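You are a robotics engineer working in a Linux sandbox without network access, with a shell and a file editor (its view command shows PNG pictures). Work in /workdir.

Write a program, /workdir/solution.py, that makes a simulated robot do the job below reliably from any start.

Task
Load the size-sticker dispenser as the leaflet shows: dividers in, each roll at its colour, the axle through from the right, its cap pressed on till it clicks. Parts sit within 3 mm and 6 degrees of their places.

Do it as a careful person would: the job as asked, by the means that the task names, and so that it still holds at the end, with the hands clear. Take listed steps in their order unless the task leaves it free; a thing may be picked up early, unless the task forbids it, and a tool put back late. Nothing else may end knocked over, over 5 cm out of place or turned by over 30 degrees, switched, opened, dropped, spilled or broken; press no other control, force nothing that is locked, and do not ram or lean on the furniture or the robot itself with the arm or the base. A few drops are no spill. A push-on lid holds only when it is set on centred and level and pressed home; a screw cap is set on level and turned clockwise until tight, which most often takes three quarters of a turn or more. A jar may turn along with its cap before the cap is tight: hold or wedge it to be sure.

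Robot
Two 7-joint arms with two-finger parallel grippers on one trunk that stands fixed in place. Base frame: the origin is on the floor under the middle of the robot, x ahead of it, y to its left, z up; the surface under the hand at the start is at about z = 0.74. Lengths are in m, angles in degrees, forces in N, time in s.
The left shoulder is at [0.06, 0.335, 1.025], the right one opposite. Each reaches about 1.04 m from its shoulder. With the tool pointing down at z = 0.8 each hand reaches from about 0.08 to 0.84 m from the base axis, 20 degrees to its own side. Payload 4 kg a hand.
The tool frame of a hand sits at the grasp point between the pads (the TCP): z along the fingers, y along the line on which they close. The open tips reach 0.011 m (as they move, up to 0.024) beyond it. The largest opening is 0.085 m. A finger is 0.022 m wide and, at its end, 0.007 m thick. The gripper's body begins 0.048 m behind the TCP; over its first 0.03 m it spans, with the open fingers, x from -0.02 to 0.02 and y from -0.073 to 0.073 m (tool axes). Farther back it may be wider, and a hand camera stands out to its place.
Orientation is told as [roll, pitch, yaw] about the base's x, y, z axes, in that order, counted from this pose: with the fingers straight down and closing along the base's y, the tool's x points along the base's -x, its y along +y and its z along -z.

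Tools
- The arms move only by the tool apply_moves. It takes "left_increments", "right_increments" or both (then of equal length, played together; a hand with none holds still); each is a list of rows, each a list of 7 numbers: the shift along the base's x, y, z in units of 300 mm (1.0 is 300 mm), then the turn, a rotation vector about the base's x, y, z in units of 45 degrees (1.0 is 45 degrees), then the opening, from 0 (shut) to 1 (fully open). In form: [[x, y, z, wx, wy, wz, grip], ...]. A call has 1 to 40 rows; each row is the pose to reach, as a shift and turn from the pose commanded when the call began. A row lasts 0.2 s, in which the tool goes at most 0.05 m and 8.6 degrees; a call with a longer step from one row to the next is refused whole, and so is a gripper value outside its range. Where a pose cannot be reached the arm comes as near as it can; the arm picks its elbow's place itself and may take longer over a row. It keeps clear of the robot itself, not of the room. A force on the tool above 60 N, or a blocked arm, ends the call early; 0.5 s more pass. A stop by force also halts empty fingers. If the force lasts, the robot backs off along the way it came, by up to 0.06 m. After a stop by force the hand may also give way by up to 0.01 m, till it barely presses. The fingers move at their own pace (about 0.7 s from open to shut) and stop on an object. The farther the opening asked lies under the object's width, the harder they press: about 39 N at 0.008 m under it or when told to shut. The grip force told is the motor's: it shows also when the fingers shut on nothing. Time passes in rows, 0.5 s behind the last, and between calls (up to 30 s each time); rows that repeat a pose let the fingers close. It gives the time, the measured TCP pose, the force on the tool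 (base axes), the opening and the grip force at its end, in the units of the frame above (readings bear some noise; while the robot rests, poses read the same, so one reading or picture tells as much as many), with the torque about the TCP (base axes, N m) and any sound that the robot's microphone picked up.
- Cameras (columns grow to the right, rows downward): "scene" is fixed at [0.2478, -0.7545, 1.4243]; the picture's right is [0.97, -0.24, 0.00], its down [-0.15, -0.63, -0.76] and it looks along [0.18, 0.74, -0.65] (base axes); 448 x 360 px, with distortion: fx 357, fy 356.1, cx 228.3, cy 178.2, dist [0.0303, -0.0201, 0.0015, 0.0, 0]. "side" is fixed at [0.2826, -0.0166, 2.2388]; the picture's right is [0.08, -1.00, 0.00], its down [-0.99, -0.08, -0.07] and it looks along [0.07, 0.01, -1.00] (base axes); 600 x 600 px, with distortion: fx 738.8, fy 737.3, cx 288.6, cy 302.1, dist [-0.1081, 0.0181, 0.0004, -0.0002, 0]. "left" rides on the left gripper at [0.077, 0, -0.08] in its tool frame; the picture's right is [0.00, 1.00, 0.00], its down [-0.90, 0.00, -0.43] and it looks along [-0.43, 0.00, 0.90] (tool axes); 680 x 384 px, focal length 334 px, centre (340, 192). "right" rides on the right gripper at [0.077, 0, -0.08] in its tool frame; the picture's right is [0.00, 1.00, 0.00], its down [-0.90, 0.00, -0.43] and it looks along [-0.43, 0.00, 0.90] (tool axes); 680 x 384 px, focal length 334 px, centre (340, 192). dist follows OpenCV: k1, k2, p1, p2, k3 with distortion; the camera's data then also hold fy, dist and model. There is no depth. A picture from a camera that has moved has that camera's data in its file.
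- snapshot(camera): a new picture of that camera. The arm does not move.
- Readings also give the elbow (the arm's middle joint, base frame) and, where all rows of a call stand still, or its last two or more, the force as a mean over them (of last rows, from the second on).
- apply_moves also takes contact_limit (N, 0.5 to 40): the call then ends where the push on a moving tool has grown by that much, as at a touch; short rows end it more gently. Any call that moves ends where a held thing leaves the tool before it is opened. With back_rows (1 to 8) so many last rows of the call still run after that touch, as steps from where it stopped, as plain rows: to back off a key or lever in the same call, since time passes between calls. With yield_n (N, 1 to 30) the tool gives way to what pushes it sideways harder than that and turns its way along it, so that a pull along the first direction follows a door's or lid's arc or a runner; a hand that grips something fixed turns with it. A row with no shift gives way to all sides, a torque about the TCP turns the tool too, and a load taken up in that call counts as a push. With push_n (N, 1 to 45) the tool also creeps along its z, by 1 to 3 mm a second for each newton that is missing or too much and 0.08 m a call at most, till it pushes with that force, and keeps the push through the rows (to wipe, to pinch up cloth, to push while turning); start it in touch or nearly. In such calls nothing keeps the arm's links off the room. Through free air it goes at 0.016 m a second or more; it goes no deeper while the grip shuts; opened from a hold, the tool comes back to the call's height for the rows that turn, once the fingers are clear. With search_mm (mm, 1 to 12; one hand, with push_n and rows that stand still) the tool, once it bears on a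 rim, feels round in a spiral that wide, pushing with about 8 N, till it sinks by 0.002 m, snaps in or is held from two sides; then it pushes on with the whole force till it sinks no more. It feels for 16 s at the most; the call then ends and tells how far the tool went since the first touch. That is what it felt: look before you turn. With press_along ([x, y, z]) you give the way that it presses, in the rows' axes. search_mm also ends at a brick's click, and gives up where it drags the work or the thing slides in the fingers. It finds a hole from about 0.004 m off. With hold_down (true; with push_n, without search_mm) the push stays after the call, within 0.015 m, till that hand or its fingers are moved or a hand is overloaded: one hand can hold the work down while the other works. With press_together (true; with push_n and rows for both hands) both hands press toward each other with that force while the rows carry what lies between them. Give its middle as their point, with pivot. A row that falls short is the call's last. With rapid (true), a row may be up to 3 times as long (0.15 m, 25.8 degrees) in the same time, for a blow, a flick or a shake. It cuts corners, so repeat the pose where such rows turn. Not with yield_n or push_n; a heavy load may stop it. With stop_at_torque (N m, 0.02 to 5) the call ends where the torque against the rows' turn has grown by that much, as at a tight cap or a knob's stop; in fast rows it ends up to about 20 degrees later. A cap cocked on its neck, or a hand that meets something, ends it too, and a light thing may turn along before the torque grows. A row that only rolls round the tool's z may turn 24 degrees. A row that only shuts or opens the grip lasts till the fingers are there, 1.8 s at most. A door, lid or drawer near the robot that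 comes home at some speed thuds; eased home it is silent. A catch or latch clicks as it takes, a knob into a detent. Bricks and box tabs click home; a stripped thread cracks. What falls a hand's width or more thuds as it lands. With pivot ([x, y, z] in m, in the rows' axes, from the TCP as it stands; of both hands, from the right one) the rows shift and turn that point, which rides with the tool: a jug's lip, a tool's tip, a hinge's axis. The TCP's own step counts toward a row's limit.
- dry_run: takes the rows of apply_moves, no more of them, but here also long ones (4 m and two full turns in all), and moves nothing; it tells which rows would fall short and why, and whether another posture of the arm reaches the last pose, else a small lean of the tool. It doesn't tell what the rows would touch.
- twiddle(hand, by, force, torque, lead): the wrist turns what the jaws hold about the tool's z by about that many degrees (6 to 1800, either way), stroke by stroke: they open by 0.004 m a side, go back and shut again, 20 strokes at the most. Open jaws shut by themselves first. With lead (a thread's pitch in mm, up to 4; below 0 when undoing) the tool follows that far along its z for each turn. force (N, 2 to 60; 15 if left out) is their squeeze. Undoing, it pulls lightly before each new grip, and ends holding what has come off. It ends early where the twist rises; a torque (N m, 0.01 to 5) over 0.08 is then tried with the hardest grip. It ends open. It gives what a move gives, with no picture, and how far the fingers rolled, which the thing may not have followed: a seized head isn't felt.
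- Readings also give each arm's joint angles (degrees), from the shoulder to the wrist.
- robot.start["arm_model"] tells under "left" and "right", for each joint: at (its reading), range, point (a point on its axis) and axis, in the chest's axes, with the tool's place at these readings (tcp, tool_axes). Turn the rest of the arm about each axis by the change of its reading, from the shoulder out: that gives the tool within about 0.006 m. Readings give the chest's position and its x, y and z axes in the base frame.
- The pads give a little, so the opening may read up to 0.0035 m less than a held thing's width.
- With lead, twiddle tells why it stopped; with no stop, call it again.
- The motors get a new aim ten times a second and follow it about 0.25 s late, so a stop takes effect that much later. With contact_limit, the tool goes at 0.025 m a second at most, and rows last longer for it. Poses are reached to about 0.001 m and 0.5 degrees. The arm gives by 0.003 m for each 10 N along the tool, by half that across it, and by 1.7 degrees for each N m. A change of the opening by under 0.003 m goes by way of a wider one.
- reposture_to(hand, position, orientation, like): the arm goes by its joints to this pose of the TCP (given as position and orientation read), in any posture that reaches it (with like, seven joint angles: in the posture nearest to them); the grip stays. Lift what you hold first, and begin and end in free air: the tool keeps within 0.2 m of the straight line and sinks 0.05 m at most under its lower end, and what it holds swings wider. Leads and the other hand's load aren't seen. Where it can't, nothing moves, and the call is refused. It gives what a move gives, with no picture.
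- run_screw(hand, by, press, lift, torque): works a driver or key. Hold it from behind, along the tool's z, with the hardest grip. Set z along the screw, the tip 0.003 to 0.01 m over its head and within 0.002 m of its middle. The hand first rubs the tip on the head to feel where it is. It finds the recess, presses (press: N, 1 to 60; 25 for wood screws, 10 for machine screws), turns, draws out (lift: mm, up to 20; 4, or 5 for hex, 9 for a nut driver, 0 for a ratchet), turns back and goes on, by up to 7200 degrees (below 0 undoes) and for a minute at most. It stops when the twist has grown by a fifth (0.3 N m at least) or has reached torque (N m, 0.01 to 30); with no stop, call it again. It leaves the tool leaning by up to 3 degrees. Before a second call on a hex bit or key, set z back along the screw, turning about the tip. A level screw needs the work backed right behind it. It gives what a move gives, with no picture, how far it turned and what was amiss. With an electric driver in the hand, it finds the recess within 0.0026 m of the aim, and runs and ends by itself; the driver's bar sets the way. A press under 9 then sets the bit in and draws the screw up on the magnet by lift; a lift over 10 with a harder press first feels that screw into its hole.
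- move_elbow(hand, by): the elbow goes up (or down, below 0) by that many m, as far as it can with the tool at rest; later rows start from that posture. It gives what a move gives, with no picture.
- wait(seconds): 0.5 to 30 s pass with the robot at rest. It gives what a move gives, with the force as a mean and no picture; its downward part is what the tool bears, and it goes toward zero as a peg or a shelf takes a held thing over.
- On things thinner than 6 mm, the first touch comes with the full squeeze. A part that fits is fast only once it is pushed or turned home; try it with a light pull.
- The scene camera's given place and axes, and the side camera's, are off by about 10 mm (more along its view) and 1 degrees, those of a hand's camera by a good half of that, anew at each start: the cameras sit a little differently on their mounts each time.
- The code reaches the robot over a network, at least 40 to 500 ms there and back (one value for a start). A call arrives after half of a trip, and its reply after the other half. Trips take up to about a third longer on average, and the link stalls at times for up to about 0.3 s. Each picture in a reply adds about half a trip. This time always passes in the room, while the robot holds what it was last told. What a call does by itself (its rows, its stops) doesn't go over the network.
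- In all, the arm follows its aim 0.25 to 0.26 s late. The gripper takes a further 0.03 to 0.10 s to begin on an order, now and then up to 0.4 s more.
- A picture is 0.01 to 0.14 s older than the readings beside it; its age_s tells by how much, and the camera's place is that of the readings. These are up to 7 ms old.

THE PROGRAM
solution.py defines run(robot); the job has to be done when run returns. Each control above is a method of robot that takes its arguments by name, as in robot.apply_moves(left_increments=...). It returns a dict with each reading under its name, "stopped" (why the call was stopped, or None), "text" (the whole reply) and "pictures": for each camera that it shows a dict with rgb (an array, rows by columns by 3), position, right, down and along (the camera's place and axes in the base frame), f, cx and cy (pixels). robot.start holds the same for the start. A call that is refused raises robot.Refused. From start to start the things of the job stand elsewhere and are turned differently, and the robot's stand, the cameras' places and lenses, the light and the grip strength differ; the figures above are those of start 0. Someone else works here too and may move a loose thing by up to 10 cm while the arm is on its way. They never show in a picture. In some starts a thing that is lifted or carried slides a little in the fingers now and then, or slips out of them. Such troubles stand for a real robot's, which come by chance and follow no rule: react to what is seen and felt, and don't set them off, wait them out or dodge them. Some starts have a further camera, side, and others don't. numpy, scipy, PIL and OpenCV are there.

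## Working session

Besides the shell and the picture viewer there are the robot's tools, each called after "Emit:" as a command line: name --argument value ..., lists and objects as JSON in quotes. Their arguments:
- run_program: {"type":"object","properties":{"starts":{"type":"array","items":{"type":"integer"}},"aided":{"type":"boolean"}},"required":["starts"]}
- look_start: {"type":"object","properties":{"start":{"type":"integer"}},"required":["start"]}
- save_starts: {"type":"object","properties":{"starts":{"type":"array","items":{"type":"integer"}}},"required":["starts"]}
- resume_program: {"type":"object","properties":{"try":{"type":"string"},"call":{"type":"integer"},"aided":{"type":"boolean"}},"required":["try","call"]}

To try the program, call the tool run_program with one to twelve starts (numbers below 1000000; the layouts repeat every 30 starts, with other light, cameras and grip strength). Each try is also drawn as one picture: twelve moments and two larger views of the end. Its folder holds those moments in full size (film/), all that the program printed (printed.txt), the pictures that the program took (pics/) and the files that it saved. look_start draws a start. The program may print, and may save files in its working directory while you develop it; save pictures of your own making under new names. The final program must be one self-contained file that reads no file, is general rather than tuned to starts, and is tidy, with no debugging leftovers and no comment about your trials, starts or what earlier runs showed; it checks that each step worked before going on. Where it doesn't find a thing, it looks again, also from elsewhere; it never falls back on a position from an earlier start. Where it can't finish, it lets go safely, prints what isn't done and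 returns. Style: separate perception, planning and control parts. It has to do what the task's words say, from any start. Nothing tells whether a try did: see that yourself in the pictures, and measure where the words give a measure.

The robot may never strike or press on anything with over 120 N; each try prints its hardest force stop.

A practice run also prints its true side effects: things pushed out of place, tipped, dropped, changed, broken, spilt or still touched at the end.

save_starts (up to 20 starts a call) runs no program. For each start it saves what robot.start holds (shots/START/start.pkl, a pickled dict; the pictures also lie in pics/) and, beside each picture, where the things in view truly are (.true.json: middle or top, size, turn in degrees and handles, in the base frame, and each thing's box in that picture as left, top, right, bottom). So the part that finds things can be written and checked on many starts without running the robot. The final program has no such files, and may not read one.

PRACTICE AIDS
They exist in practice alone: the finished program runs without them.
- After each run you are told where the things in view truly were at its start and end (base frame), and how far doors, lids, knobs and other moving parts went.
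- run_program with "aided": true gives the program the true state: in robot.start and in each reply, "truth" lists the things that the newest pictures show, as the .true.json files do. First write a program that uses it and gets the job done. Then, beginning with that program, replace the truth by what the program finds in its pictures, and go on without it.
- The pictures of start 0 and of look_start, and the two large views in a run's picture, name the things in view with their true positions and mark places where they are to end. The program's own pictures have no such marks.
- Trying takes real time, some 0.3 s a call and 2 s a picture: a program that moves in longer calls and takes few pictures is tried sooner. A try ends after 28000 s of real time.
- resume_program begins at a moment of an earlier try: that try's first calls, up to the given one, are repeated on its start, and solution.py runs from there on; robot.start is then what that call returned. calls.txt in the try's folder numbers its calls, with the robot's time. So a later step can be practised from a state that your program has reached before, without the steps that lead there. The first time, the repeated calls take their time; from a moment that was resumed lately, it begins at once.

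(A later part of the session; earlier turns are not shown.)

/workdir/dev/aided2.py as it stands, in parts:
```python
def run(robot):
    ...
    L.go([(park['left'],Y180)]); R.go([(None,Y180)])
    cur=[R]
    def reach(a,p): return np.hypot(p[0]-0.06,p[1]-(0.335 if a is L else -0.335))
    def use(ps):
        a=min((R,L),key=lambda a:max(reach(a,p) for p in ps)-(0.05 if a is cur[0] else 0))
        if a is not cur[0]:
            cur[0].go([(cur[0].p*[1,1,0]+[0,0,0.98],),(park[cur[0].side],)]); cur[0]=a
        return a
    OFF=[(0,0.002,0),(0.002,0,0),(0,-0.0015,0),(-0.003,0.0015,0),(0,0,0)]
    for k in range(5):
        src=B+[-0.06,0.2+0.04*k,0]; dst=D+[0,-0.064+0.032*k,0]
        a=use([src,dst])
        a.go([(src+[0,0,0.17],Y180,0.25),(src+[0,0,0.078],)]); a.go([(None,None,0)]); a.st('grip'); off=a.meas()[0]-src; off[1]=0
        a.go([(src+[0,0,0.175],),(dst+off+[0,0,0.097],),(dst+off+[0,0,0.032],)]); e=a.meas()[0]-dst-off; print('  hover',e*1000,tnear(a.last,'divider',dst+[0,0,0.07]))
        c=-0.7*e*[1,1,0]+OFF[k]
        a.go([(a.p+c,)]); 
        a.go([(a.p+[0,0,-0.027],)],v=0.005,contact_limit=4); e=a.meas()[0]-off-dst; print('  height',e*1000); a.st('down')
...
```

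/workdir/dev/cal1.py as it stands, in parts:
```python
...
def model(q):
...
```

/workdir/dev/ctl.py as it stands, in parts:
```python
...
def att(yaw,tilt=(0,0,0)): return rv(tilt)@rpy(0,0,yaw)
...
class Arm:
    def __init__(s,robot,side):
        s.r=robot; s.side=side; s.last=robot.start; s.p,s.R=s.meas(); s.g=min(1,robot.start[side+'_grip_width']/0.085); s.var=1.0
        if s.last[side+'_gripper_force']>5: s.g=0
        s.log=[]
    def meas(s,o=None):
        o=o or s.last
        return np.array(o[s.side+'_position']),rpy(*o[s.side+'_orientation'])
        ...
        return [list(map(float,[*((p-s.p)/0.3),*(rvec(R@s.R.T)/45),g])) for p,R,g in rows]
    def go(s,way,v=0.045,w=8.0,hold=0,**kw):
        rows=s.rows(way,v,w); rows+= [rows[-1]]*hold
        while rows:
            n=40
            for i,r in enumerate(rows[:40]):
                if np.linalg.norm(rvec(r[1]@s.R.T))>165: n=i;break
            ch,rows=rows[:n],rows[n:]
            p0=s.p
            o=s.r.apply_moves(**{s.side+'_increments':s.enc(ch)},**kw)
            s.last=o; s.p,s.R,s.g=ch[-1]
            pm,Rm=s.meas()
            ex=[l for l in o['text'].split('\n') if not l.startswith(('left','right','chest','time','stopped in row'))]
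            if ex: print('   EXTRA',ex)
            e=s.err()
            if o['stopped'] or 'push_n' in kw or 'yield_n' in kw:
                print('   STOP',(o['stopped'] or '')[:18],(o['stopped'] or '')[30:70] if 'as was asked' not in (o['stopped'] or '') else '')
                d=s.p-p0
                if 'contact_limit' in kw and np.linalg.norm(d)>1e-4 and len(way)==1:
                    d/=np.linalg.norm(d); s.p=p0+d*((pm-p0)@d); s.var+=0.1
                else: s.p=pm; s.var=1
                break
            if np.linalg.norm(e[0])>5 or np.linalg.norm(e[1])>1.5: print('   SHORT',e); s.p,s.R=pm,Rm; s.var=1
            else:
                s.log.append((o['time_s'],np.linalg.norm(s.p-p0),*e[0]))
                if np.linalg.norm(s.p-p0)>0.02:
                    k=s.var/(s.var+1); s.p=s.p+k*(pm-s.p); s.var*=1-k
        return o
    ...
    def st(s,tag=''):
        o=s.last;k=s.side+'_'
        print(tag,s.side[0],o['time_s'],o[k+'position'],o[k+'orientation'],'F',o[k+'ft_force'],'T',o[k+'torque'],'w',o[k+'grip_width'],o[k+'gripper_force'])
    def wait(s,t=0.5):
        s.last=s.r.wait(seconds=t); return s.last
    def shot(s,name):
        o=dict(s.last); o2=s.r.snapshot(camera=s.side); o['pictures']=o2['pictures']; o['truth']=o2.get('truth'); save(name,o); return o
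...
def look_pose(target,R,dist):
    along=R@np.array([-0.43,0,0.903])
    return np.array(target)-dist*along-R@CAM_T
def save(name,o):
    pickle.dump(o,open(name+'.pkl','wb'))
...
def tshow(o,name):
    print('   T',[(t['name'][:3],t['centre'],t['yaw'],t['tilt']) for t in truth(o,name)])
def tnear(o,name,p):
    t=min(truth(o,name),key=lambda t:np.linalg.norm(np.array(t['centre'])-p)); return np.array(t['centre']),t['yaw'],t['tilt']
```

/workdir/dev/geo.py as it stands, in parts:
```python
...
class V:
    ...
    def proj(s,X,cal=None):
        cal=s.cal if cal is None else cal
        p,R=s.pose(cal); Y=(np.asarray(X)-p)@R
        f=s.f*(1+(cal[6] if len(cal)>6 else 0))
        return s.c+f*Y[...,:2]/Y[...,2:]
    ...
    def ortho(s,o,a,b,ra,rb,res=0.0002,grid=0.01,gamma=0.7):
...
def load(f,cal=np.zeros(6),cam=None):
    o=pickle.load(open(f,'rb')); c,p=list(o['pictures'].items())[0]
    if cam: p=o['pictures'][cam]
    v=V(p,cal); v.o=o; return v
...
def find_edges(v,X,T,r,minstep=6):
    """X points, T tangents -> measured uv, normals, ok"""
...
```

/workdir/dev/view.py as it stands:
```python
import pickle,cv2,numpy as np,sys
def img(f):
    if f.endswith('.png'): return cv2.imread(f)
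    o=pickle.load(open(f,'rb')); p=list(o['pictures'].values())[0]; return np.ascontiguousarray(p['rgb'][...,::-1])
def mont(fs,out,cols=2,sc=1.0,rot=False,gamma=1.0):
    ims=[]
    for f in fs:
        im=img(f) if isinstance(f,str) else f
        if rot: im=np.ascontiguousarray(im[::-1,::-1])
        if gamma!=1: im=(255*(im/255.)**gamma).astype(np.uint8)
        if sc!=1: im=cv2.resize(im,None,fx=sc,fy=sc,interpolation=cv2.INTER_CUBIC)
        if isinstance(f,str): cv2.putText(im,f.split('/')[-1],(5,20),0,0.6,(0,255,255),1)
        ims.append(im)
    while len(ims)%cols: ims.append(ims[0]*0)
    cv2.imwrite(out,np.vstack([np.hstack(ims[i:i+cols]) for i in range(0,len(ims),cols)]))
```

Emit:
run_program --starts '[7]' --aided true

```text
start 7: the program ran to its end; ended at 115 s after 79 calls; force stops 0; side effects: none; picture: runs/008_start7/film.png
truly, at the start (base frame, m): red sticker roll middle [0.59, 0.11, 0.777], turned 0.0 degrees; yellow sticker roll middle [0.59, -0.5, 0.777], turned 0.0 degrees; green sticker roll middle [0.59, -0.36, 0.777], turned 0.0 degrees; blue sticker roll middle [0.59, 0.18, 0.777], turned 0.0 degrees; purple sticker roll middle [0.59, -0.43, 0.777], turned 0.0 degrees; orange sticker roll middle [0.59, 0.04, 0.777], turned 0.0 degrees; divider middle [0.43, 0.2, 0.788], turned -90.0 degrees; divider middle [0.43, 0.16, 0.788], turned -90.0 degrees; divider middle [0.43, 0.12, 0.788], turned -90.0 degrees; divider middle [0.43, 0.08, 0.788], turned -90.0 degrees; divider middle [0.43, 0.04, 0.788], turned -90.0 degrees; axle middle [0.429, -0.415, 0.767], turned -180.0 degrees; end cap middle [0.391, -0.1, 0.76], turned 0.0 degrees; sticker dispenser middle [0.531, -0.16, 0.779], turned -90.0 degrees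; sticker kit board middle [0.49, -0.16, 0.755], turned -90.0 degrees; dispenser leaflet middle [0.783, -0.261, 0.873], turned -92.0 degrees
truly, at the end (base frame, m): red sticker roll middle [0.59, 0.11, 0.777], turned 0.0 degrees; yellow sticker roll middle [0.59, -0.5, 0.777], turned 0.0 degrees; green sticker roll middle [0.59, -0.36, 0.777], turned 0.0 degrees; blue sticker roll middle [0.59, 0.18, 0.777], turned 0.0 degrees; purple sticker roll middle [0.59, -0.43, 0.777], turned 0.0 degrees; orange sticker roll middle [0.59, 0.04, 0.777], turned 0.0 degrees; divider middle [0.43, 0.2, 0.788], turned -90.0 degrees; divider middle [0.43, 0.16, 0.788], turned -90.0 degrees; divider middle [0.43, 0.12, 0.788], turned -90.0 degrees; divider middle [0.43, 0.08, 0.788], turned -90.0 degrees; divider middle [0.43, 0.04, 0.788], turned -90.0 degrees; axle middle [0.429, -0.415, 0.767], turned -180.0 degrees; end cap middle [0.391, -0.1, 0.76], turned 0.0 degrees; sticker dispenser middle [0.531, -0.16, 0.779], turned -90.0 degrees; sticker kit board middle [0.49, -0.16, 0.755], turned -90.0 degrees; dispenser leaflet middle [0.783, -0.261, 0.873], turned -92.0 degrees
still mean [ 0.  -0.8 -0.5] std [0. 0. 0.]
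[[ 0.   0.   0.   0.   0.   0. ]
 [-0.8 -0.8 -0.8 -0.8 -0.8 -0.8]
 [-0.5 -0.5 -0.5 -0.5 -0.5 -0.5]]
z1 mean [-0.415 -0.385 -0.2  ] std [0.4881 0.3198 0.3701]
[[ 0.  -0.6  0.3 -1.  -1.2 -1.2 -1.1 -1.  -0.6  0.3 -0.5 -0.5 -0.4 -0.3 -0.4 -0.4  0.1 -0.2  0.1  0.3]
 [-0.8 -0.4  0.4 -0.5 -0.2 -0.3 -0.3 -0.5 -0.6 -0.8 -0.3 -0.5 -0.3 -0.4 -0.5 -0.5 -0.7 -0.5 -0.5  0.5]
 [-0.4 -0.7 -0.2 -0.4 -0.5 -0.4  0.7 -0.5 -0.5 -0.5 -0.6  0.5  0.3 -0.1  0.2 -0.1 -0.5 -0.1 -0.1 -0.1]]
z4 guarded mean [-0.1812  0.0375 -0.0438] std [0.3206 0.3314 0.5184]
[[ 0.3 -0.2 -0.2 -0.4 -0.3 -0.1  0.   0.1  0.3  0.1  0.  -0.5 -0.2 -1.  -0.5 -0.3]
 [ 0.4  0.  -0.2  0.  -0.1  0.2  0.3  0.3  0.2  0.1  0.1 -1.   0.   0.5  0.  -0.2]
 [-0.3  0.1 -0.2 -1.3  0.1  0.   0.4  0.3  0.1  0.9 -0.3 -1.  -0.2  0.   0.2  0.5]]
z0.2 mean [-0.2833 -0.075   0.0833] std [0.0553 0.0924 0.412 ]
[[-0.2 -0.4 -0.3 -0.3 -0.3 -0.3 -0.2 -0.2 -0.3 -0.3 -0.3 -0.3]
 [-0.1 -0.2 -0.2 -0.2 -0.2  0.   0.   0.   0.   0.   0.   0. ]
 [ 0.8  0.   0.3  0.5  0.7 -0.4 -0.1  0.1 -0.6 -0.3 -0.1  0.1]]
z3 slow mean [-0.13 -0.05 -0.23] std [0.1345 0.2062 0.3466]
[[-0.1 -0.3 -0.2 -0.3 -0.3  0.   0.  -0.1  0.1 -0.1]
 [ 0.2 -0.2  0.  -0.1 -0.3  0.  -0.1 -0.3 -0.1  0.4]
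 [-0.6 -0.  -0.5  0.3 -0.4 -0.   0.1 -0.6  0.1 -0.7]]
z40 mean [-0.7667 -0.6667  0.65  ] std [0.8807 1.0664 0.8559]
[[ 1.  -0.4 -0.6 -0.5 -1.  -0.6 -0.8  0.1 -1.9 -0.4 -2.5 -1.6]
 [ 0.2  1.9 -1.1 -1.2 -1.4 -1.1 -1.7 -0.8 -1.8 -1.2 -0.7  0.9]
 [-0.   1.2  0.4  1.4  0.4  1.8  2.2  0.4  1.1 -0.8 -0.2 -0.1]]
```

```bash
cd /workdir; head -12 runs/008_start7/printed.txt
```

```text
still mean [ 0.  -0.8 -0.5] std [0. 0. 0.]
[[ 0.   0.   0.   0.   0.   0. ]
 [-0.8 -0.8 -0.8 -0.8 -0.8 -0.8]
 [-0.5 -0.5 -0.5 -0.5 -0.5 -0.5]]
z1 mean [-0.415 -0.385 -0.2  ] std [0.4881 0.3198 0.3701]
[[ 0.  -0.6  0.3 -1.  -1.2 -1.2 -1.1 -1.  -0.6  0.3 -0.5 -0.5 -0.4 -0.3 -0.4 -0.4  0.1 -0.2  0.1  0.3]
 [-0.8 -0.4  0.4 -0.5 -0.2 -0.3 -0.3 -0.5 -0.6 -0.8 -0.3 -0.5 -0.3 -0.4 -0.5 -0.5 -0.7 -0.5 -0.5  0.5]
 [-0.4 -0.7 -0.2 -0.4 -0.5 -0.4  0.7 -0.5 -0.5 -0.5 -0.6  0.5  0.3 -0.1  0.2 -0.1 -0.5 -0.1 -0.1 -0.1]]
z4 guarded mean [-0.1812  0.0375 -0.0438] std [0.3206 0.3314 0.5184]
[[ 0.3 -0.2 -0.2 -0.4 -0.3 -0.1  0.   0.1  0.3  0.1  0.  -0.5 -0.2 -1.  -0.5 -0.3]
 [ 0.4  0.  -0.2  0.  -0.1  0.2  0.3  0.3  0.2  0.1  0.1 -1.   0.   0.5  0.  -0.2]
 [-0.3  0.1 -0.2 -1.3  0.1  0.   0.4  0.3  0.1  0.9 -0.3 -1.  -0.2  0.   0.2  0.5]]
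```

```bash
cd /workdir; python3 - <<'EOF'
s=open('dev/ctl.py').read()
s=s.replace("def go(s,way,v=0.045,w=8.0,hold=0,**kw):","def go(s,way,v=0.045,w=8.0,hold=0,free=True,**kw):")
s=s.replace("""                if 'contact_limit' in kw and np.linalg.norm(d)>1e-4 and len(way)==1:
                    d/=np.linalg.norm(d); s.p=p0+d*((pm-p0)@d); s.var+=0.1
                else: s.p=pm; s.var=1""","""                if 'contact_limit' in kw and np.linalg.norm(d)>1e-4:
                    import re
                    m=re.search(r'row (\\d+)',o['stopped']); i=min(int(m.group(1)),len(ch))-1
                    a=ch[i-1][0] if i else p0; d=ch[i][0]-a; d=d/max(np.linalg.norm(d),1e-9)
                    s.p=a+d*((pm-a)@d); s.R=ch[i][1]; s.g=ch[i][2]; s.var+=0.1
                else: s.p=pm; s.R=Rm; s.var=1""")
s=s.replace("""                if np.linalg.norm(s.p-p0)>0.02:
                    k=s.var/(s.var+1); s.p=s.p+k*(pm-s.p); s.var*=1-k""","""                pts=np.array([p0]+[c[0] for c in ch]); st=np.linalg.norm(np.diff(pts,axis=0),axis=1)*1000
                for x in st:
                    if x>0.1: s.jit=0.55*s.jit+0.45*min(1.2,0.04+0.04*x)
                if free and st.sum()>2:
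                    s.var+=0.0005*st.sum()
                    k=s.var/(s.var+s.jit+0.03); s.p=s.p+k*(pm-s.p); s.var*=1-k
                if free: s.R=Rm""")
s=s.replace("s.log=[]","s.log=[]; s.jit=0.5")
open('dev/ctl.py','w').write(s)
s=open('dev/aided2.py').read()
i=s.index("    OFF=[(0,0.002,0),(0.002")
s=s[:i]+'''    def seat(a,goal,Y,entry,tol):
        U=np.array([0,0,1.])
        for t,dy in enumerate([0,0,0.0006,-0.0006,0.0012,-0.0012]):
            g=goal+[0,dy,0]
            a.go([(g+U*(entry+0.006),Y),(g+U*(entry+0.002),Y,None,0.0007)]); print('  hover',(a.meas()[0]-goal)*1000,a.var)
            a.go([(g+U*(entry-0.003),Y,None,0.0008),(g+U*-0.002,None,None,0.005)],contact_limit=3,free=False)
            e=a.meas()[0]-goal; print('  height',e*1000); a.st('down')
            if e[2]<tol: return True
        return False
    for k in range(5):
        src=B+[-0.06,0.2+0.04*k,0]; dst=D+[0,-0.064+0.032*k,0.008]
        a=use([src,dst])
        a.go([(src+[0,0,0.17],Y180,0.25),(src+[0,0,0.084],),(src+[0,0,0.078],None,None,0.002)]); a.go([(None,None,0)],free=False); a.st('grip'); off=a.meas()[0]-src; off[1]=0
        a.go([(src+[0,0,0.175],),(dst+off+[0,0,0.089],),(dst+off+[0,0,0.03],)])
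        if not seat(a,dst+off,Y180,0.021,0.003): return
        a.go([(None,None,0.2),(dst+[0,0,0.17],)],v=0.04); print(tnear(a.last,'divider',dst+[0,0,0.047]))
    for k,col in enumerate(['red','yellow','green','blue','purple','orange']):
        src=np.array([t for t in T0 if col+' sticker' in t['name']][0]['centre']); dst=D+[0,0.08-0.032*k,0.038]
        a=use([src,dst]); Y=att(270 if a is R else 90)
        a.go([(a.p*[1,1,0]+[0,0,0.93],),(src+[0,0,0.1],Y,0.9),(src+[0,0,0.017],),(src+[0,0,0.011],None,None,0.002)])
        a.go([(None,None,0.0)],free=False); a.st('grip '+col); off=a.meas()[0]-src; off[0]=0
        a.go([(src+[0,0,0.125],),(dst+off+[0,0,0.105],),(dst+off+[0,0,0.085],)]); tshow(a.last,col+' st')
        if not seat(a,dst+off,Y,0.076,0.004): return
        a.go([(None,None,0.76),(dst+[0,0,0.13],)],v=0.04); tshow(a.last,col+' st')
    tshow(a.last,'divider')
    use([[0.06,-0.5]])
    R.go([(D+[0,0,0.2],Y180)]); R.shot('loaded')
'''
open('dev/aided2.py','w').write(s)
EOF
cat dev/ctl.py dev/aided2.py > solution.py
```

```text
(no output)
```

Emit:
run_program --starts '[5]' --aided true

```text
start 5: the program ran to its end; ended at 209 s after 74 calls; force stops 0; side effects: none; picture: runs/009_start5/film.png
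truly, at the start (base frame, m): red sticker roll middle [0.54, 0.11, 0.777], turned 0.0 degrees; yellow sticker roll middle [0.54, -0.5, 0.777], turned 0.0 degrees; green sticker roll middle [0.54, -0.36, 0.777], turned 0.0 degrees; blue sticker roll middle [0.54, 0.18, 0.777], turned 0.0 degrees; purple sticker roll middle [0.54, -0.43, 0.777], turned 0.0 degrees; orange sticker roll middle [0.54, 0.04, 0.777], turned 0.0 degrees; divider middle [0.38, 0.2, 0.788], turned -90.0 degrees; divider middle [0.38, 0.16, 0.788], turned -90.0 degrees; divider middle [0.38, 0.12, 0.788], turned -90.0 degrees; divider middle [0.38, 0.08, 0.788], turned -90.0 degrees; divider middle [0.38, 0.04, 0.788], turned -90.0 degrees; axle middle [0.379, -0.415, 0.767], turned -180.0 degrees; end cap middle [0.341, -0.1, 0.76], turned 0.0 degrees; sticker dispenser middle [0.481, -0.16, 0.779], turned -90.0 degrees; sticker kit board middle [0.44, -0.16, 0.755], turned -90.0 degrees; dispenser leaflet middle [0.76, -0.086, 0.873], turned -86.0 degrees
truly, at the end (base frame, m): red sticker roll middle [0.49, -0.08, 0.788], turned 0.0 degrees; yellow sticker roll middle [0.49, -0.111, 0.788], turned 0.0 degrees; green sticker roll middle [0.49, -0.144, 0.788], turned 0.0 degrees; blue sticker roll middle [0.49, -0.175, 0.788], turned 0.0 degrees; purple sticker roll middle [0.49, -0.207, 0.788], turned 0.0 degrees; orange sticker roll middle [0.49, -0.241, 0.788], turned 0.0 degrees; divider middle [0.49, -0.096, 0.796], turned -90.0 degrees; divider middle [0.49, -0.128, 0.796], turned -90.0 degrees; divider middle [0.491, -0.16, 0.796], turned -90.0 degrees; divider middle [0.49, -0.192, 0.796], turned -90.0 degrees; divider middle [0.49, -0.224, 0.796], turned -90.0 degrees;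 axle middle [0.379, -0.415, 0.767], turned -180.0 degrees; end cap middle [0.341, -0.1, 0.76], turned 0.0 degrees; sticker dispenser middle [0.481, -0.16, 0.779], turned -90.0 degrees; sticker kit board middle [0.44, -0.16, 0.755], turned -90.0 degrees; dispenser leaflet middle [0.76, -0.086, 0.873], turned -86.0 degrees
.2  0.7]
down l 107.4 [0.49, -0.0813, 0.7983] [-0.2, 0.2, 89.8] F [-0.6, -1.0, 1.0] T [0.02, 0.03, 0.0] w 0.0561 27.5
   T [('red', [0.49, -0.08, 0.788], 0.0, 90)]
grip yellow r 121.1 [0.5413, -0.4997, 0.7882] [0.1, 0.1, -90.1] F [0.8, 0.4, -1.6] T [0.01, 0.02, -0.02] w 0.0559 27.7
   T [('yel', [0.49, -0.111, 0.873], 1.0, 90)]
  hover [ 0.2 -0.2 79.2] 0.0823176600452144
   STOP stopped in row 23  
  height [ 0.1 -0.1  0.7]
down r 132.6 [0.4901, -0.1118, 0.7989] [-0.1, -0.2, -89.8] F [0.0, 0.1, -0.7] T [0.0, 0.0, 0.03] w 0.0559 27.6
   T [('yel', [0.49, -0.111, 0.788], 1.0, 90)]
grip green r 139.7 [0.5408, -0.3599, 0.7887] [-0.1, -0.2, -89.8] F [-0.6, -0.8, -0.3] T [0.01, -0.02, -0.01] w 0.056 27.6
   T [('gre', [0.489, -0.144, 0.873], 21.0, 90)]
  hover [-0.2 -0.4 77.9] 0.0776289149918204
   STOP stopped in row 22  
  height [-0.1 -0.3  0.3]
down r 150.0 [0.4899, -0.1442, 0.799] [0.3, -0.2, -89.8] F [-0.1, -0.9, 0.6] T [-0.02, -0.01, 0.01] w 0.056 27.8
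   T [('gre', [0.49, -0.144, 0.788], 0.0, 90)]
grip blue r 157.5 [0.5405, 0.1805, 0.7883] [-0.3, -0.1, -89.9] F [0.2, 1.1, 0.6] T [-0.01, -0.02, 0.01] w 0.0559 26.9
   T [('blu', [0.488, -0.175, 0.872], 1.0, 90)]
  hover [-0.   0.1 77.8] 0.08121436637727933
   STOP stopped in row 22  
  height [0.1 0.1 0.7]
down r 168.7 [0.4901, -0.1754, 0.799] [0.2, 0.2, -90.3] F [-0.7, -0.5, -0.7] T [-0.01, 0.02, 0.03] w 0.0559 27.5
   T [('blu', [0.49, -0.175, 0.788], 0.0, 90)]
grip purple r 175.7 [0.5403, -0.4293, 0.7877] [0.0, -0.1, -89.9] F [0.1, 0.0, 0.3] T [0.04, 0.01, 0.01] w 0.0562 27.3
   T [('pur', [0.489, -0.208, 0.872], 2.0, 90)]
  hover [ 0.5 -0.4 77.9] 0.07781643856730555
   STOP stopped in row 22  
  height [0.2 0.5 0.5]
down r 186.0 [0.4902, -0.2068, 0.7982] [0.0, 0.2, -90.2] F [0.3, -0.1, 0.7] T [-0.04, -0.01, 0.03] w 0.0562 27.5
   T [('pur', [0.49, -0.207, 0.788], 0.0, 90)]
grip orange r 193.2 [0.5406, 0.0397, 0.7879] [-0.2, 0.1, -90.2] F [-0.2, -0.6, -0.2] T [0.02, 0.01, -0.01] w 0.0561 27.4
   T [('ora', [0.49, -0.24, 0.873], -2.0, 90)]
  hover [ 0.3 -0.3 77.7] 0.079367255006073
   STOP stopped in row 21  
  height [-0.1 -0.7  0.8]
down r 203.6 [0.4899, -0.241, 0.7987] [0.2, -0.1, -90.2] F [-0.4, -1.3, 1.1] T [-0.04, -0.01, 0.0] w 0.0561 27.4
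   T [('ora', [0.49, -0.241, 0.788], 0.0, 90)]
   T [('div', [0.49, -0.096, 0.796], -90.0, 0), ('div', [0.49, -0.128, 0.796], -90.0, 0), ('div', [0.491, -0.16, 0.796], -90.0, 0), ('div', [0.49, -0.192, 0.796], -90.0, 0), ('div', [0.49, -0.224, 0.796], -90.0, 0)]
```

```bash
cd /workdir; grep -v "^grip\|^down\|STOP" runs/009_start5/printed.txt | cut -c1-200 | head -30; tail -2 runs/009_start5/calls.txt
```

```text
  hover [-0.7  0.3 23.3] 0.08387159068621068
  height [0.  0.5 0.1]
(array([ 0.49 , -0.224,  0.796]), -90.0, 0)
  hover [-0.2  0.3 22.8] 0.08218065837204847
  height [ 0.5 -0.1  0.4]
(array([ 0.49 , -0.192,  0.796]), -90.0, 0)
  hover [-0.3  0.2 24.3] 0.08243671524056057
  height [0.4 0.5 0. ]
(array([ 0.491, -0.16 ,  0.796]), -90.0, 0)
  hover [ 0.8 -0.2 23. ] 0.08263871653510654
  height [0.1 0.  0.1]
(array([ 0.49 , -0.128,  0.796]), -90.0, 0)
  hover [-0.1  0.  23. ] 0.08283118176708411
  height [0.4 0.  0.1]
(array([ 0.49 , -0.096,  0.796]), -90.0, 0)
   T [('red', [0.488, -0.081, 0.873], 5.0, 90)]
  hover [ 0.2  0.2 77.9] 0.0781261097126353
  height [-0.  -0.2  0.7]
   T [('red', [0.49, -0.08, 0.788], 0.0, 90)]
   T [('yel', [0.49, -0.111, 0.873], 1.0, 90)]
  hover [ 0.2 -0.2 79.2] 0.0823176600452144
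  height [ 0.1 -0.1  0.7]
   T [('yel', [0.49, -0.111, 0.788], 1.0, 90)]
   T [('gre', [0.489, -0.144, 0.873], 21.0, 90)]
  hover [-0.2 -0.4 77.9] 0.0776289149918204
  height [-0.1 -0.3  0.3]
   T [('gre', [0.49, -0.144, 0.788], 0.0, 90)]
   T [('blu', [0.488, -0.175, 0.872], 1.0, 90)]
  hover [-0.   0.1 77.8] 0.08121436637727933
  height [0.1 0.1 0.7]
73 208.6 s apply_moves
74 208.8 s snapshot
```

```bash
cd /workdir; cat > dev/ax1.py <<'EOF'
def run(robot):
    R=Arm(robot,'right'); L=Arm(robot,'left')
    B=np.array([0.44,-0.16,0.749]); D=B+[0.05,0,0]; LB=B+[-0.005,0,0.008]
    Y=att(270)
    src=B+[-0.061,-0.255-0.105,0.018]
    R.go([(src+[0,0,0.15],Y,0.6)])
    for i,(yaw,tilt,d) in enumerate([(90,(0,0,0),0.24),(180,(0,-25,0),0.22),(270,(0,0,0),0.24)]):
        Rm=att(yaw,tilt); L.go([(look_pose(LB,Rm,d),Rm)]); L.shot('cl%d'%i); L.st()
    H=D+[0,-0.098,0.038]
    Rm=att(0,(0,-15,0)); L.go([(look_pose(LB,Rm,0.22),Rm)]); L.shot('cl3'); L.st()
    R.go([(src+[0,-0.002,0.017],),(src+[0,-0.002,0.011],None,None,0.0015)]); R.shot('x1'); R.go([(None,None,0.0)],free=False); R.st('grip axle'); off=R.meas()[0]-src; off[0]=0; R.shot('x1b')
    R.go([(src+off+[0,0,0.03],)],v=0.015); R.st('lifted'); R.shot('x2'); tshow(R.last,'axle')
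    off=off+[0,-0.22,0]
    R.go([(H+off+[0,-0.02,0.04],),(H+off+[0,-0.012,0],),(H+off+[0,-0.005,0],Y,None,0.001)],v=0.03); R.shot('x3'); tshow(R.last,'axle'); R.st(); print(off)
    Rm=att(0,(0,-25,0)); L.go([(look_pose(H+[0,-0.02,0.0],Rm,0.19),Rm)]); L.shot('x4'); L.st()
    R.wait(10); L.shot('x5')
EOF
cat dev/ctl.py dev/ax1.py > solution.py
```

```text
(no output)
```

Emit:
resume_program --try "009_start5" --call 74 --aided true

```text
start 5: the program ran to its end; ended at 257 s after 22 calls; force stops 0; side effects: st axle is still touched; picture: runs/010_start5/film.png
truly, at the start (base frame, m): red sticker roll middle [0.54, 0.11, 0.777], turned 0.0 degrees; yellow sticker roll middle [0.54, -0.5, 0.777], turned 0.0 degrees; green sticker roll middle [0.54, -0.36, 0.777], turned 0.0 degrees; blue sticker roll middle [0.54, 0.18, 0.777], turned 0.0 degrees; purple sticker roll middle [0.54, -0.43, 0.777], turned 0.0 degrees; orange sticker roll middle [0.54, 0.04, 0.777], turned 0.0 degrees; divider middle [0.38, 0.2, 0.788], turned -90.0 degrees; divider middle [0.38, 0.16, 0.788], turned -90.0 degrees; divider middle [0.38, 0.12, 0.788], turned -90.0 degrees; divider middle [0.38, 0.08, 0.788], turned -90.0 degrees; divider middle [0.38, 0.04, 0.788], turned -90.0 degrees; axle middle [0.379, -0.415, 0.767], turned -180.0 degrees; end cap middle [0.341, -0.1, 0.76], turned 0.0 degrees; sticker dispenser middle [0.481, -0.16, 0.779], turned -90.0 degrees; sticker kit board middle [0.44, -0.16, 0.755], turned -90.0 degrees; dispenser leaflet middle [0.76, -0.086, 0.873], turned -86.0 degrees
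truly, at the end (base frame, m): red sticker roll middle [0.49, -0.08, 0.788], turned 0.0 degrees; yellow sticker roll middle [0.49, -0.111, 0.788], turned 3.0 degrees; green sticker roll middle [0.49, -0.144, 0.788], turned 0.0 degrees; blue sticker roll middle [0.49, -0.175, 0.788], turned 0.0 degrees; purple sticker roll middle [0.49, -0.207, 0.788], turned 0.0 degrees; orange sticker roll middle [0.49, -0.241, 0.788], turned 0.0 degrees; divider middle [0.49, -0.096, 0.796], turned -90.0 degrees; divider middle [0.49, -0.128, 0.796], turned -90.0 degrees; divider middle [0.491, -0.16, 0.796], turned -90.0 degrees; divider middle [0.49, -0.192, 0.796], turned -90.0 degrees; divider middle [0.49, -0.224, 0.796], turned -90.0 degrees; axle middle [0.49, -0.378, 0.787], turned -180.0 degrees; end cap middle [0.341, -0.1, 0.76], turned 0.0 degrees; sticker dispenser middle [0.481, -0.16, 0.779], turned -90.0 degrees; sticker kit board middle [0.44, -0.16, 0.755], turned -90.0 degrees; dispenser leaflet middle [0.76, -0.086, 0.873], turned -86.0 degrees
 l 217.1 [0.4319, -0.1846, 0.893] [0.0, 0.0, 89.9] F [0.2, -0.7, 0.8] T [-0.02, -0.03, 0.02] w 0.0647 0.0
 l 221.2 [0.4027, -0.1594, 0.8726] [0.0, 25.0, -179.9] F [0.3, 0.2, -0.5] T [0.01, 0.0, -0.02] w 0.0647 0.1
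 l 225.3 [0.434, -0.1347, 0.8939] [0.0, 0.2, -89.9] F [-0.1, 0.3, 0.4] T [-0.03, 0.0, 0.0] w 0.0647 0.0
 l 234.3 [0.3882, -0.1597, 0.8662] [0.1, -14.9, -0.1] F [0.4, -0.8, 0.3] T [0.05, 0.0, 0.05] w 0.0647 0.1
grip axle r 238.6 [0.3793, -0.5214, 0.7779] [-0.1, -0.2, -90.0] F [0.8, -0.7, -0.1] T [0.0, -0.05, 0.01] w 0.0216 27.8
lifted r 240.3 [0.3796, -0.5209, 0.8091] [-0.1, -0.3, -90.0] F [-0.4, 0.9, -1.0] T [-0.06, -0.05, -0.02] w 0.0216 27.2
   T [('axl', [0.38, -0.414, 0.798], 180.0, 90)]
   T [('axl', [0.49, -0.378, 0.788], -179.0, 90)]
 r 244.2 [0.4898, -0.4849, 0.7983] [0.2, 0.0, -90.0] F [-0.3, -0.1, -1.9] T [-0.08, 0.02, 0.0] w 0.0216 27.3
[ 0.     -0.2214  0.0109]
 l 245.8 [0.4492, -0.2763, 0.8692] [0.4, -25.1, 0.1] F [-0.2, -0.3, 1.0] T [0.02, 0.0, 0.02] w 0.0647 0.2
```

```bash
cd /workdir; ls runs; d=$(ls -d runs/010*); tail -3 $d/calls.txt; python3 -c "
import sys; sys.path.insert(0,'dev')
from view import *
d='$d/'
mont([d+n+'.pkl' for n in ('cl0','cl1','cl2','cl3','x4','x5')],'tmp/a.png',2,1.3,False,0.8)
"
```

```text
003_start5
004_start5
005_start5
006_start5
007_start5
008_start7
009_start5
010_start5
94 246.1 s snapshot
95 256.9 s wait
96 257.2 s snapshot
```

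View /workdir/tmp/a.png

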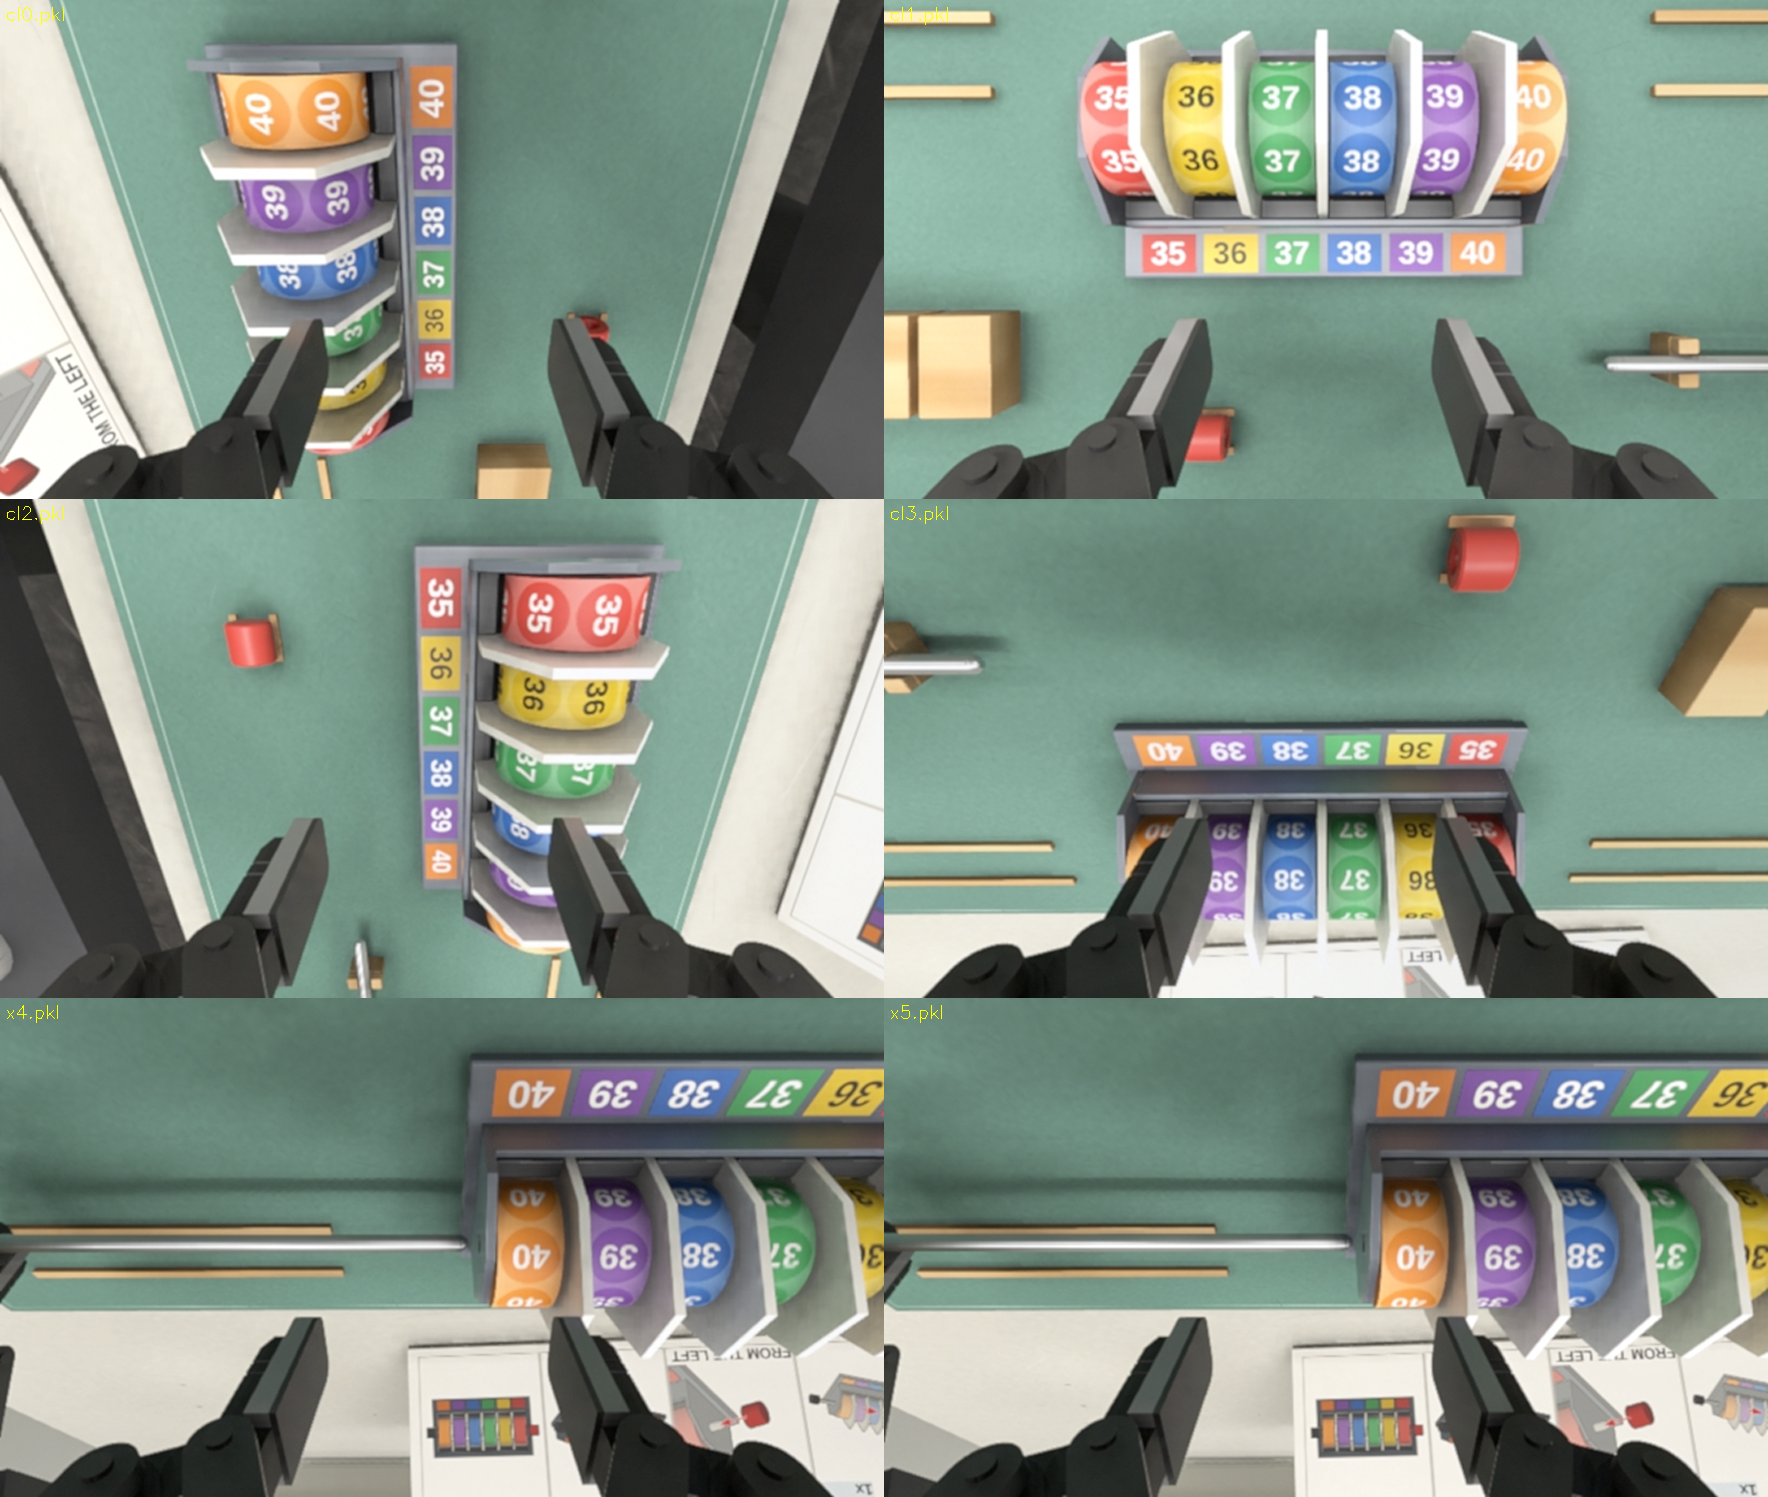

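```bash
cd /workdir/dev; cat > cal2.py <<'EOF'
from geo import *
from cal1 import model
def calib(vs,q0=(0.435,-0.16,0.7567,0),cal=None):
    q=np.array(q0); cal=np.zeros(6); G=[0.032,0.028,0.02]
    obs=[]
    for v in vs:
        v.cal=cal; X,T=model([*q,*G]); best=None
        img=cv2.GaussianBlur(v.rgb.astype(np.float32),(0,0),1)
        sat=img.max(2)-img.min(2)
        C=np.array([[q[0]+a,q[1]+(k-2.5)*0.032+b,q[2]] for k in range(6) for a in(-.008,.008) for b in(-.012,0,.012)])
        C2=np.array([[q[0]+a,q[1]+(k-2.5)*0.032+b,q[2]] for k in range(6) for a,b in((-.0115,0),(.0115,0),(0,.016),(0,-.016))])
        for dx in np.arange(-.014,.014,.001):
            for dy in np.arange(-.014,.014,.001):
                u=v.proj(C+[dx,dy,0]);u2=v.proj(C2+[dx,dy,0])
                s=map_coordinates(sat,u.T[::-1],order=1).mean()-map_coordinates(sat,u2.T[::-1],order=1).mean()
                if best is None or s>best[0]: best=(s,dx,dy)
        obs.append(find_edges(v,X+[best[1],best[2],0],T,2.5))
    for it in range(4):
        def res(z):
            X,_=model([*z[:4],*G]); r=[]
            for v,(m,n,ok) in zip(vs,obs): r.append(((v.proj(X,z[4:])-m)*n).sum(1)[ok])
            return np.concatenate(r+[z[4:7]/0.005*0.3,z[7:10]/0.01*0.3])
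        s=least_squares(res,np.r_[q,cal],loss='soft_l1',f_scale=0.3,x_scale='jac'); q,cal=s.x[:4],s.x[4:]
        obs=[]
        for v in vs: v.cal=cal; obs.append(find_edges(v,*model([*q,*G]),2.0))
    print(q*[1e3,1e3,1e3,1],cal*[1e3,1e3,1e3,57.3,57.3,57.3],np.median(abs(s.fun)),len(s.fun))
    return cal
if __name__=='__main__':
    vs=[load('/workdir/runs/010_start5/cl%d.pkl'%i) for i in range(4)]
    calib(vs[:3]); calib(vs[1:]); cal=calib(vs); np.save('../tmp/cal5l.npy',cal)
    ims=[load('/workdir/runs/010_start5/%s.pkl'%n,cal).ortho([0.49,-0.16,0.787],[0,1,0],[0,0,1],(-0.28,-0.085),(0.015,-0.015),res=0.00011,grid=0.005) for n in('x4','x5')]
    cr=np.load('../tmp/cal5r.npy')
    ims+=[load('/workdir/runs/010_start5/%s.pkl'%n,cr).ortho([0.49,-0.16,0.787],[0,1,0],[1,0,0],(-0.34,-0.145),(0.015,-0.015),res=0.00011,grid=0.005) for n in('x3',)]
    ims+=[load('/workdir/runs/003_start5/s04.pkl',cr).ortho([0.379,-0.16,0.767],[0,1,0],[1,0,0],(-0.28,-0.085),(0.015,-0.015),res=0.00011,grid=0.005)]
    w=min(i.shape[1] for i in ims)
    cv2.imwrite('../tmp/a.png',np.vstack([i[:,:w] for i in ims]))
EOF
python3 cal2.py
```

```text
[ 435.2327 -159.7565  758.4797    0.1361] [ 2.0627  0.1249 -4.3092  0.197  -0.15   -0.1558] 0.18692840689741647 437
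[ 435.0353 -159.5721  759.4383   -0.407 ] [ 1.9459  0.2954 -5.3001  0.1794 -0.1643  0.3976] 0.1744005175474323 438
[ 435.2493 -159.6993  759.287     0.514 ] [-0.0049  0.2091 -5.1303  0.1426  0.3287 -0.3257] 0.1570435501374815 578
```

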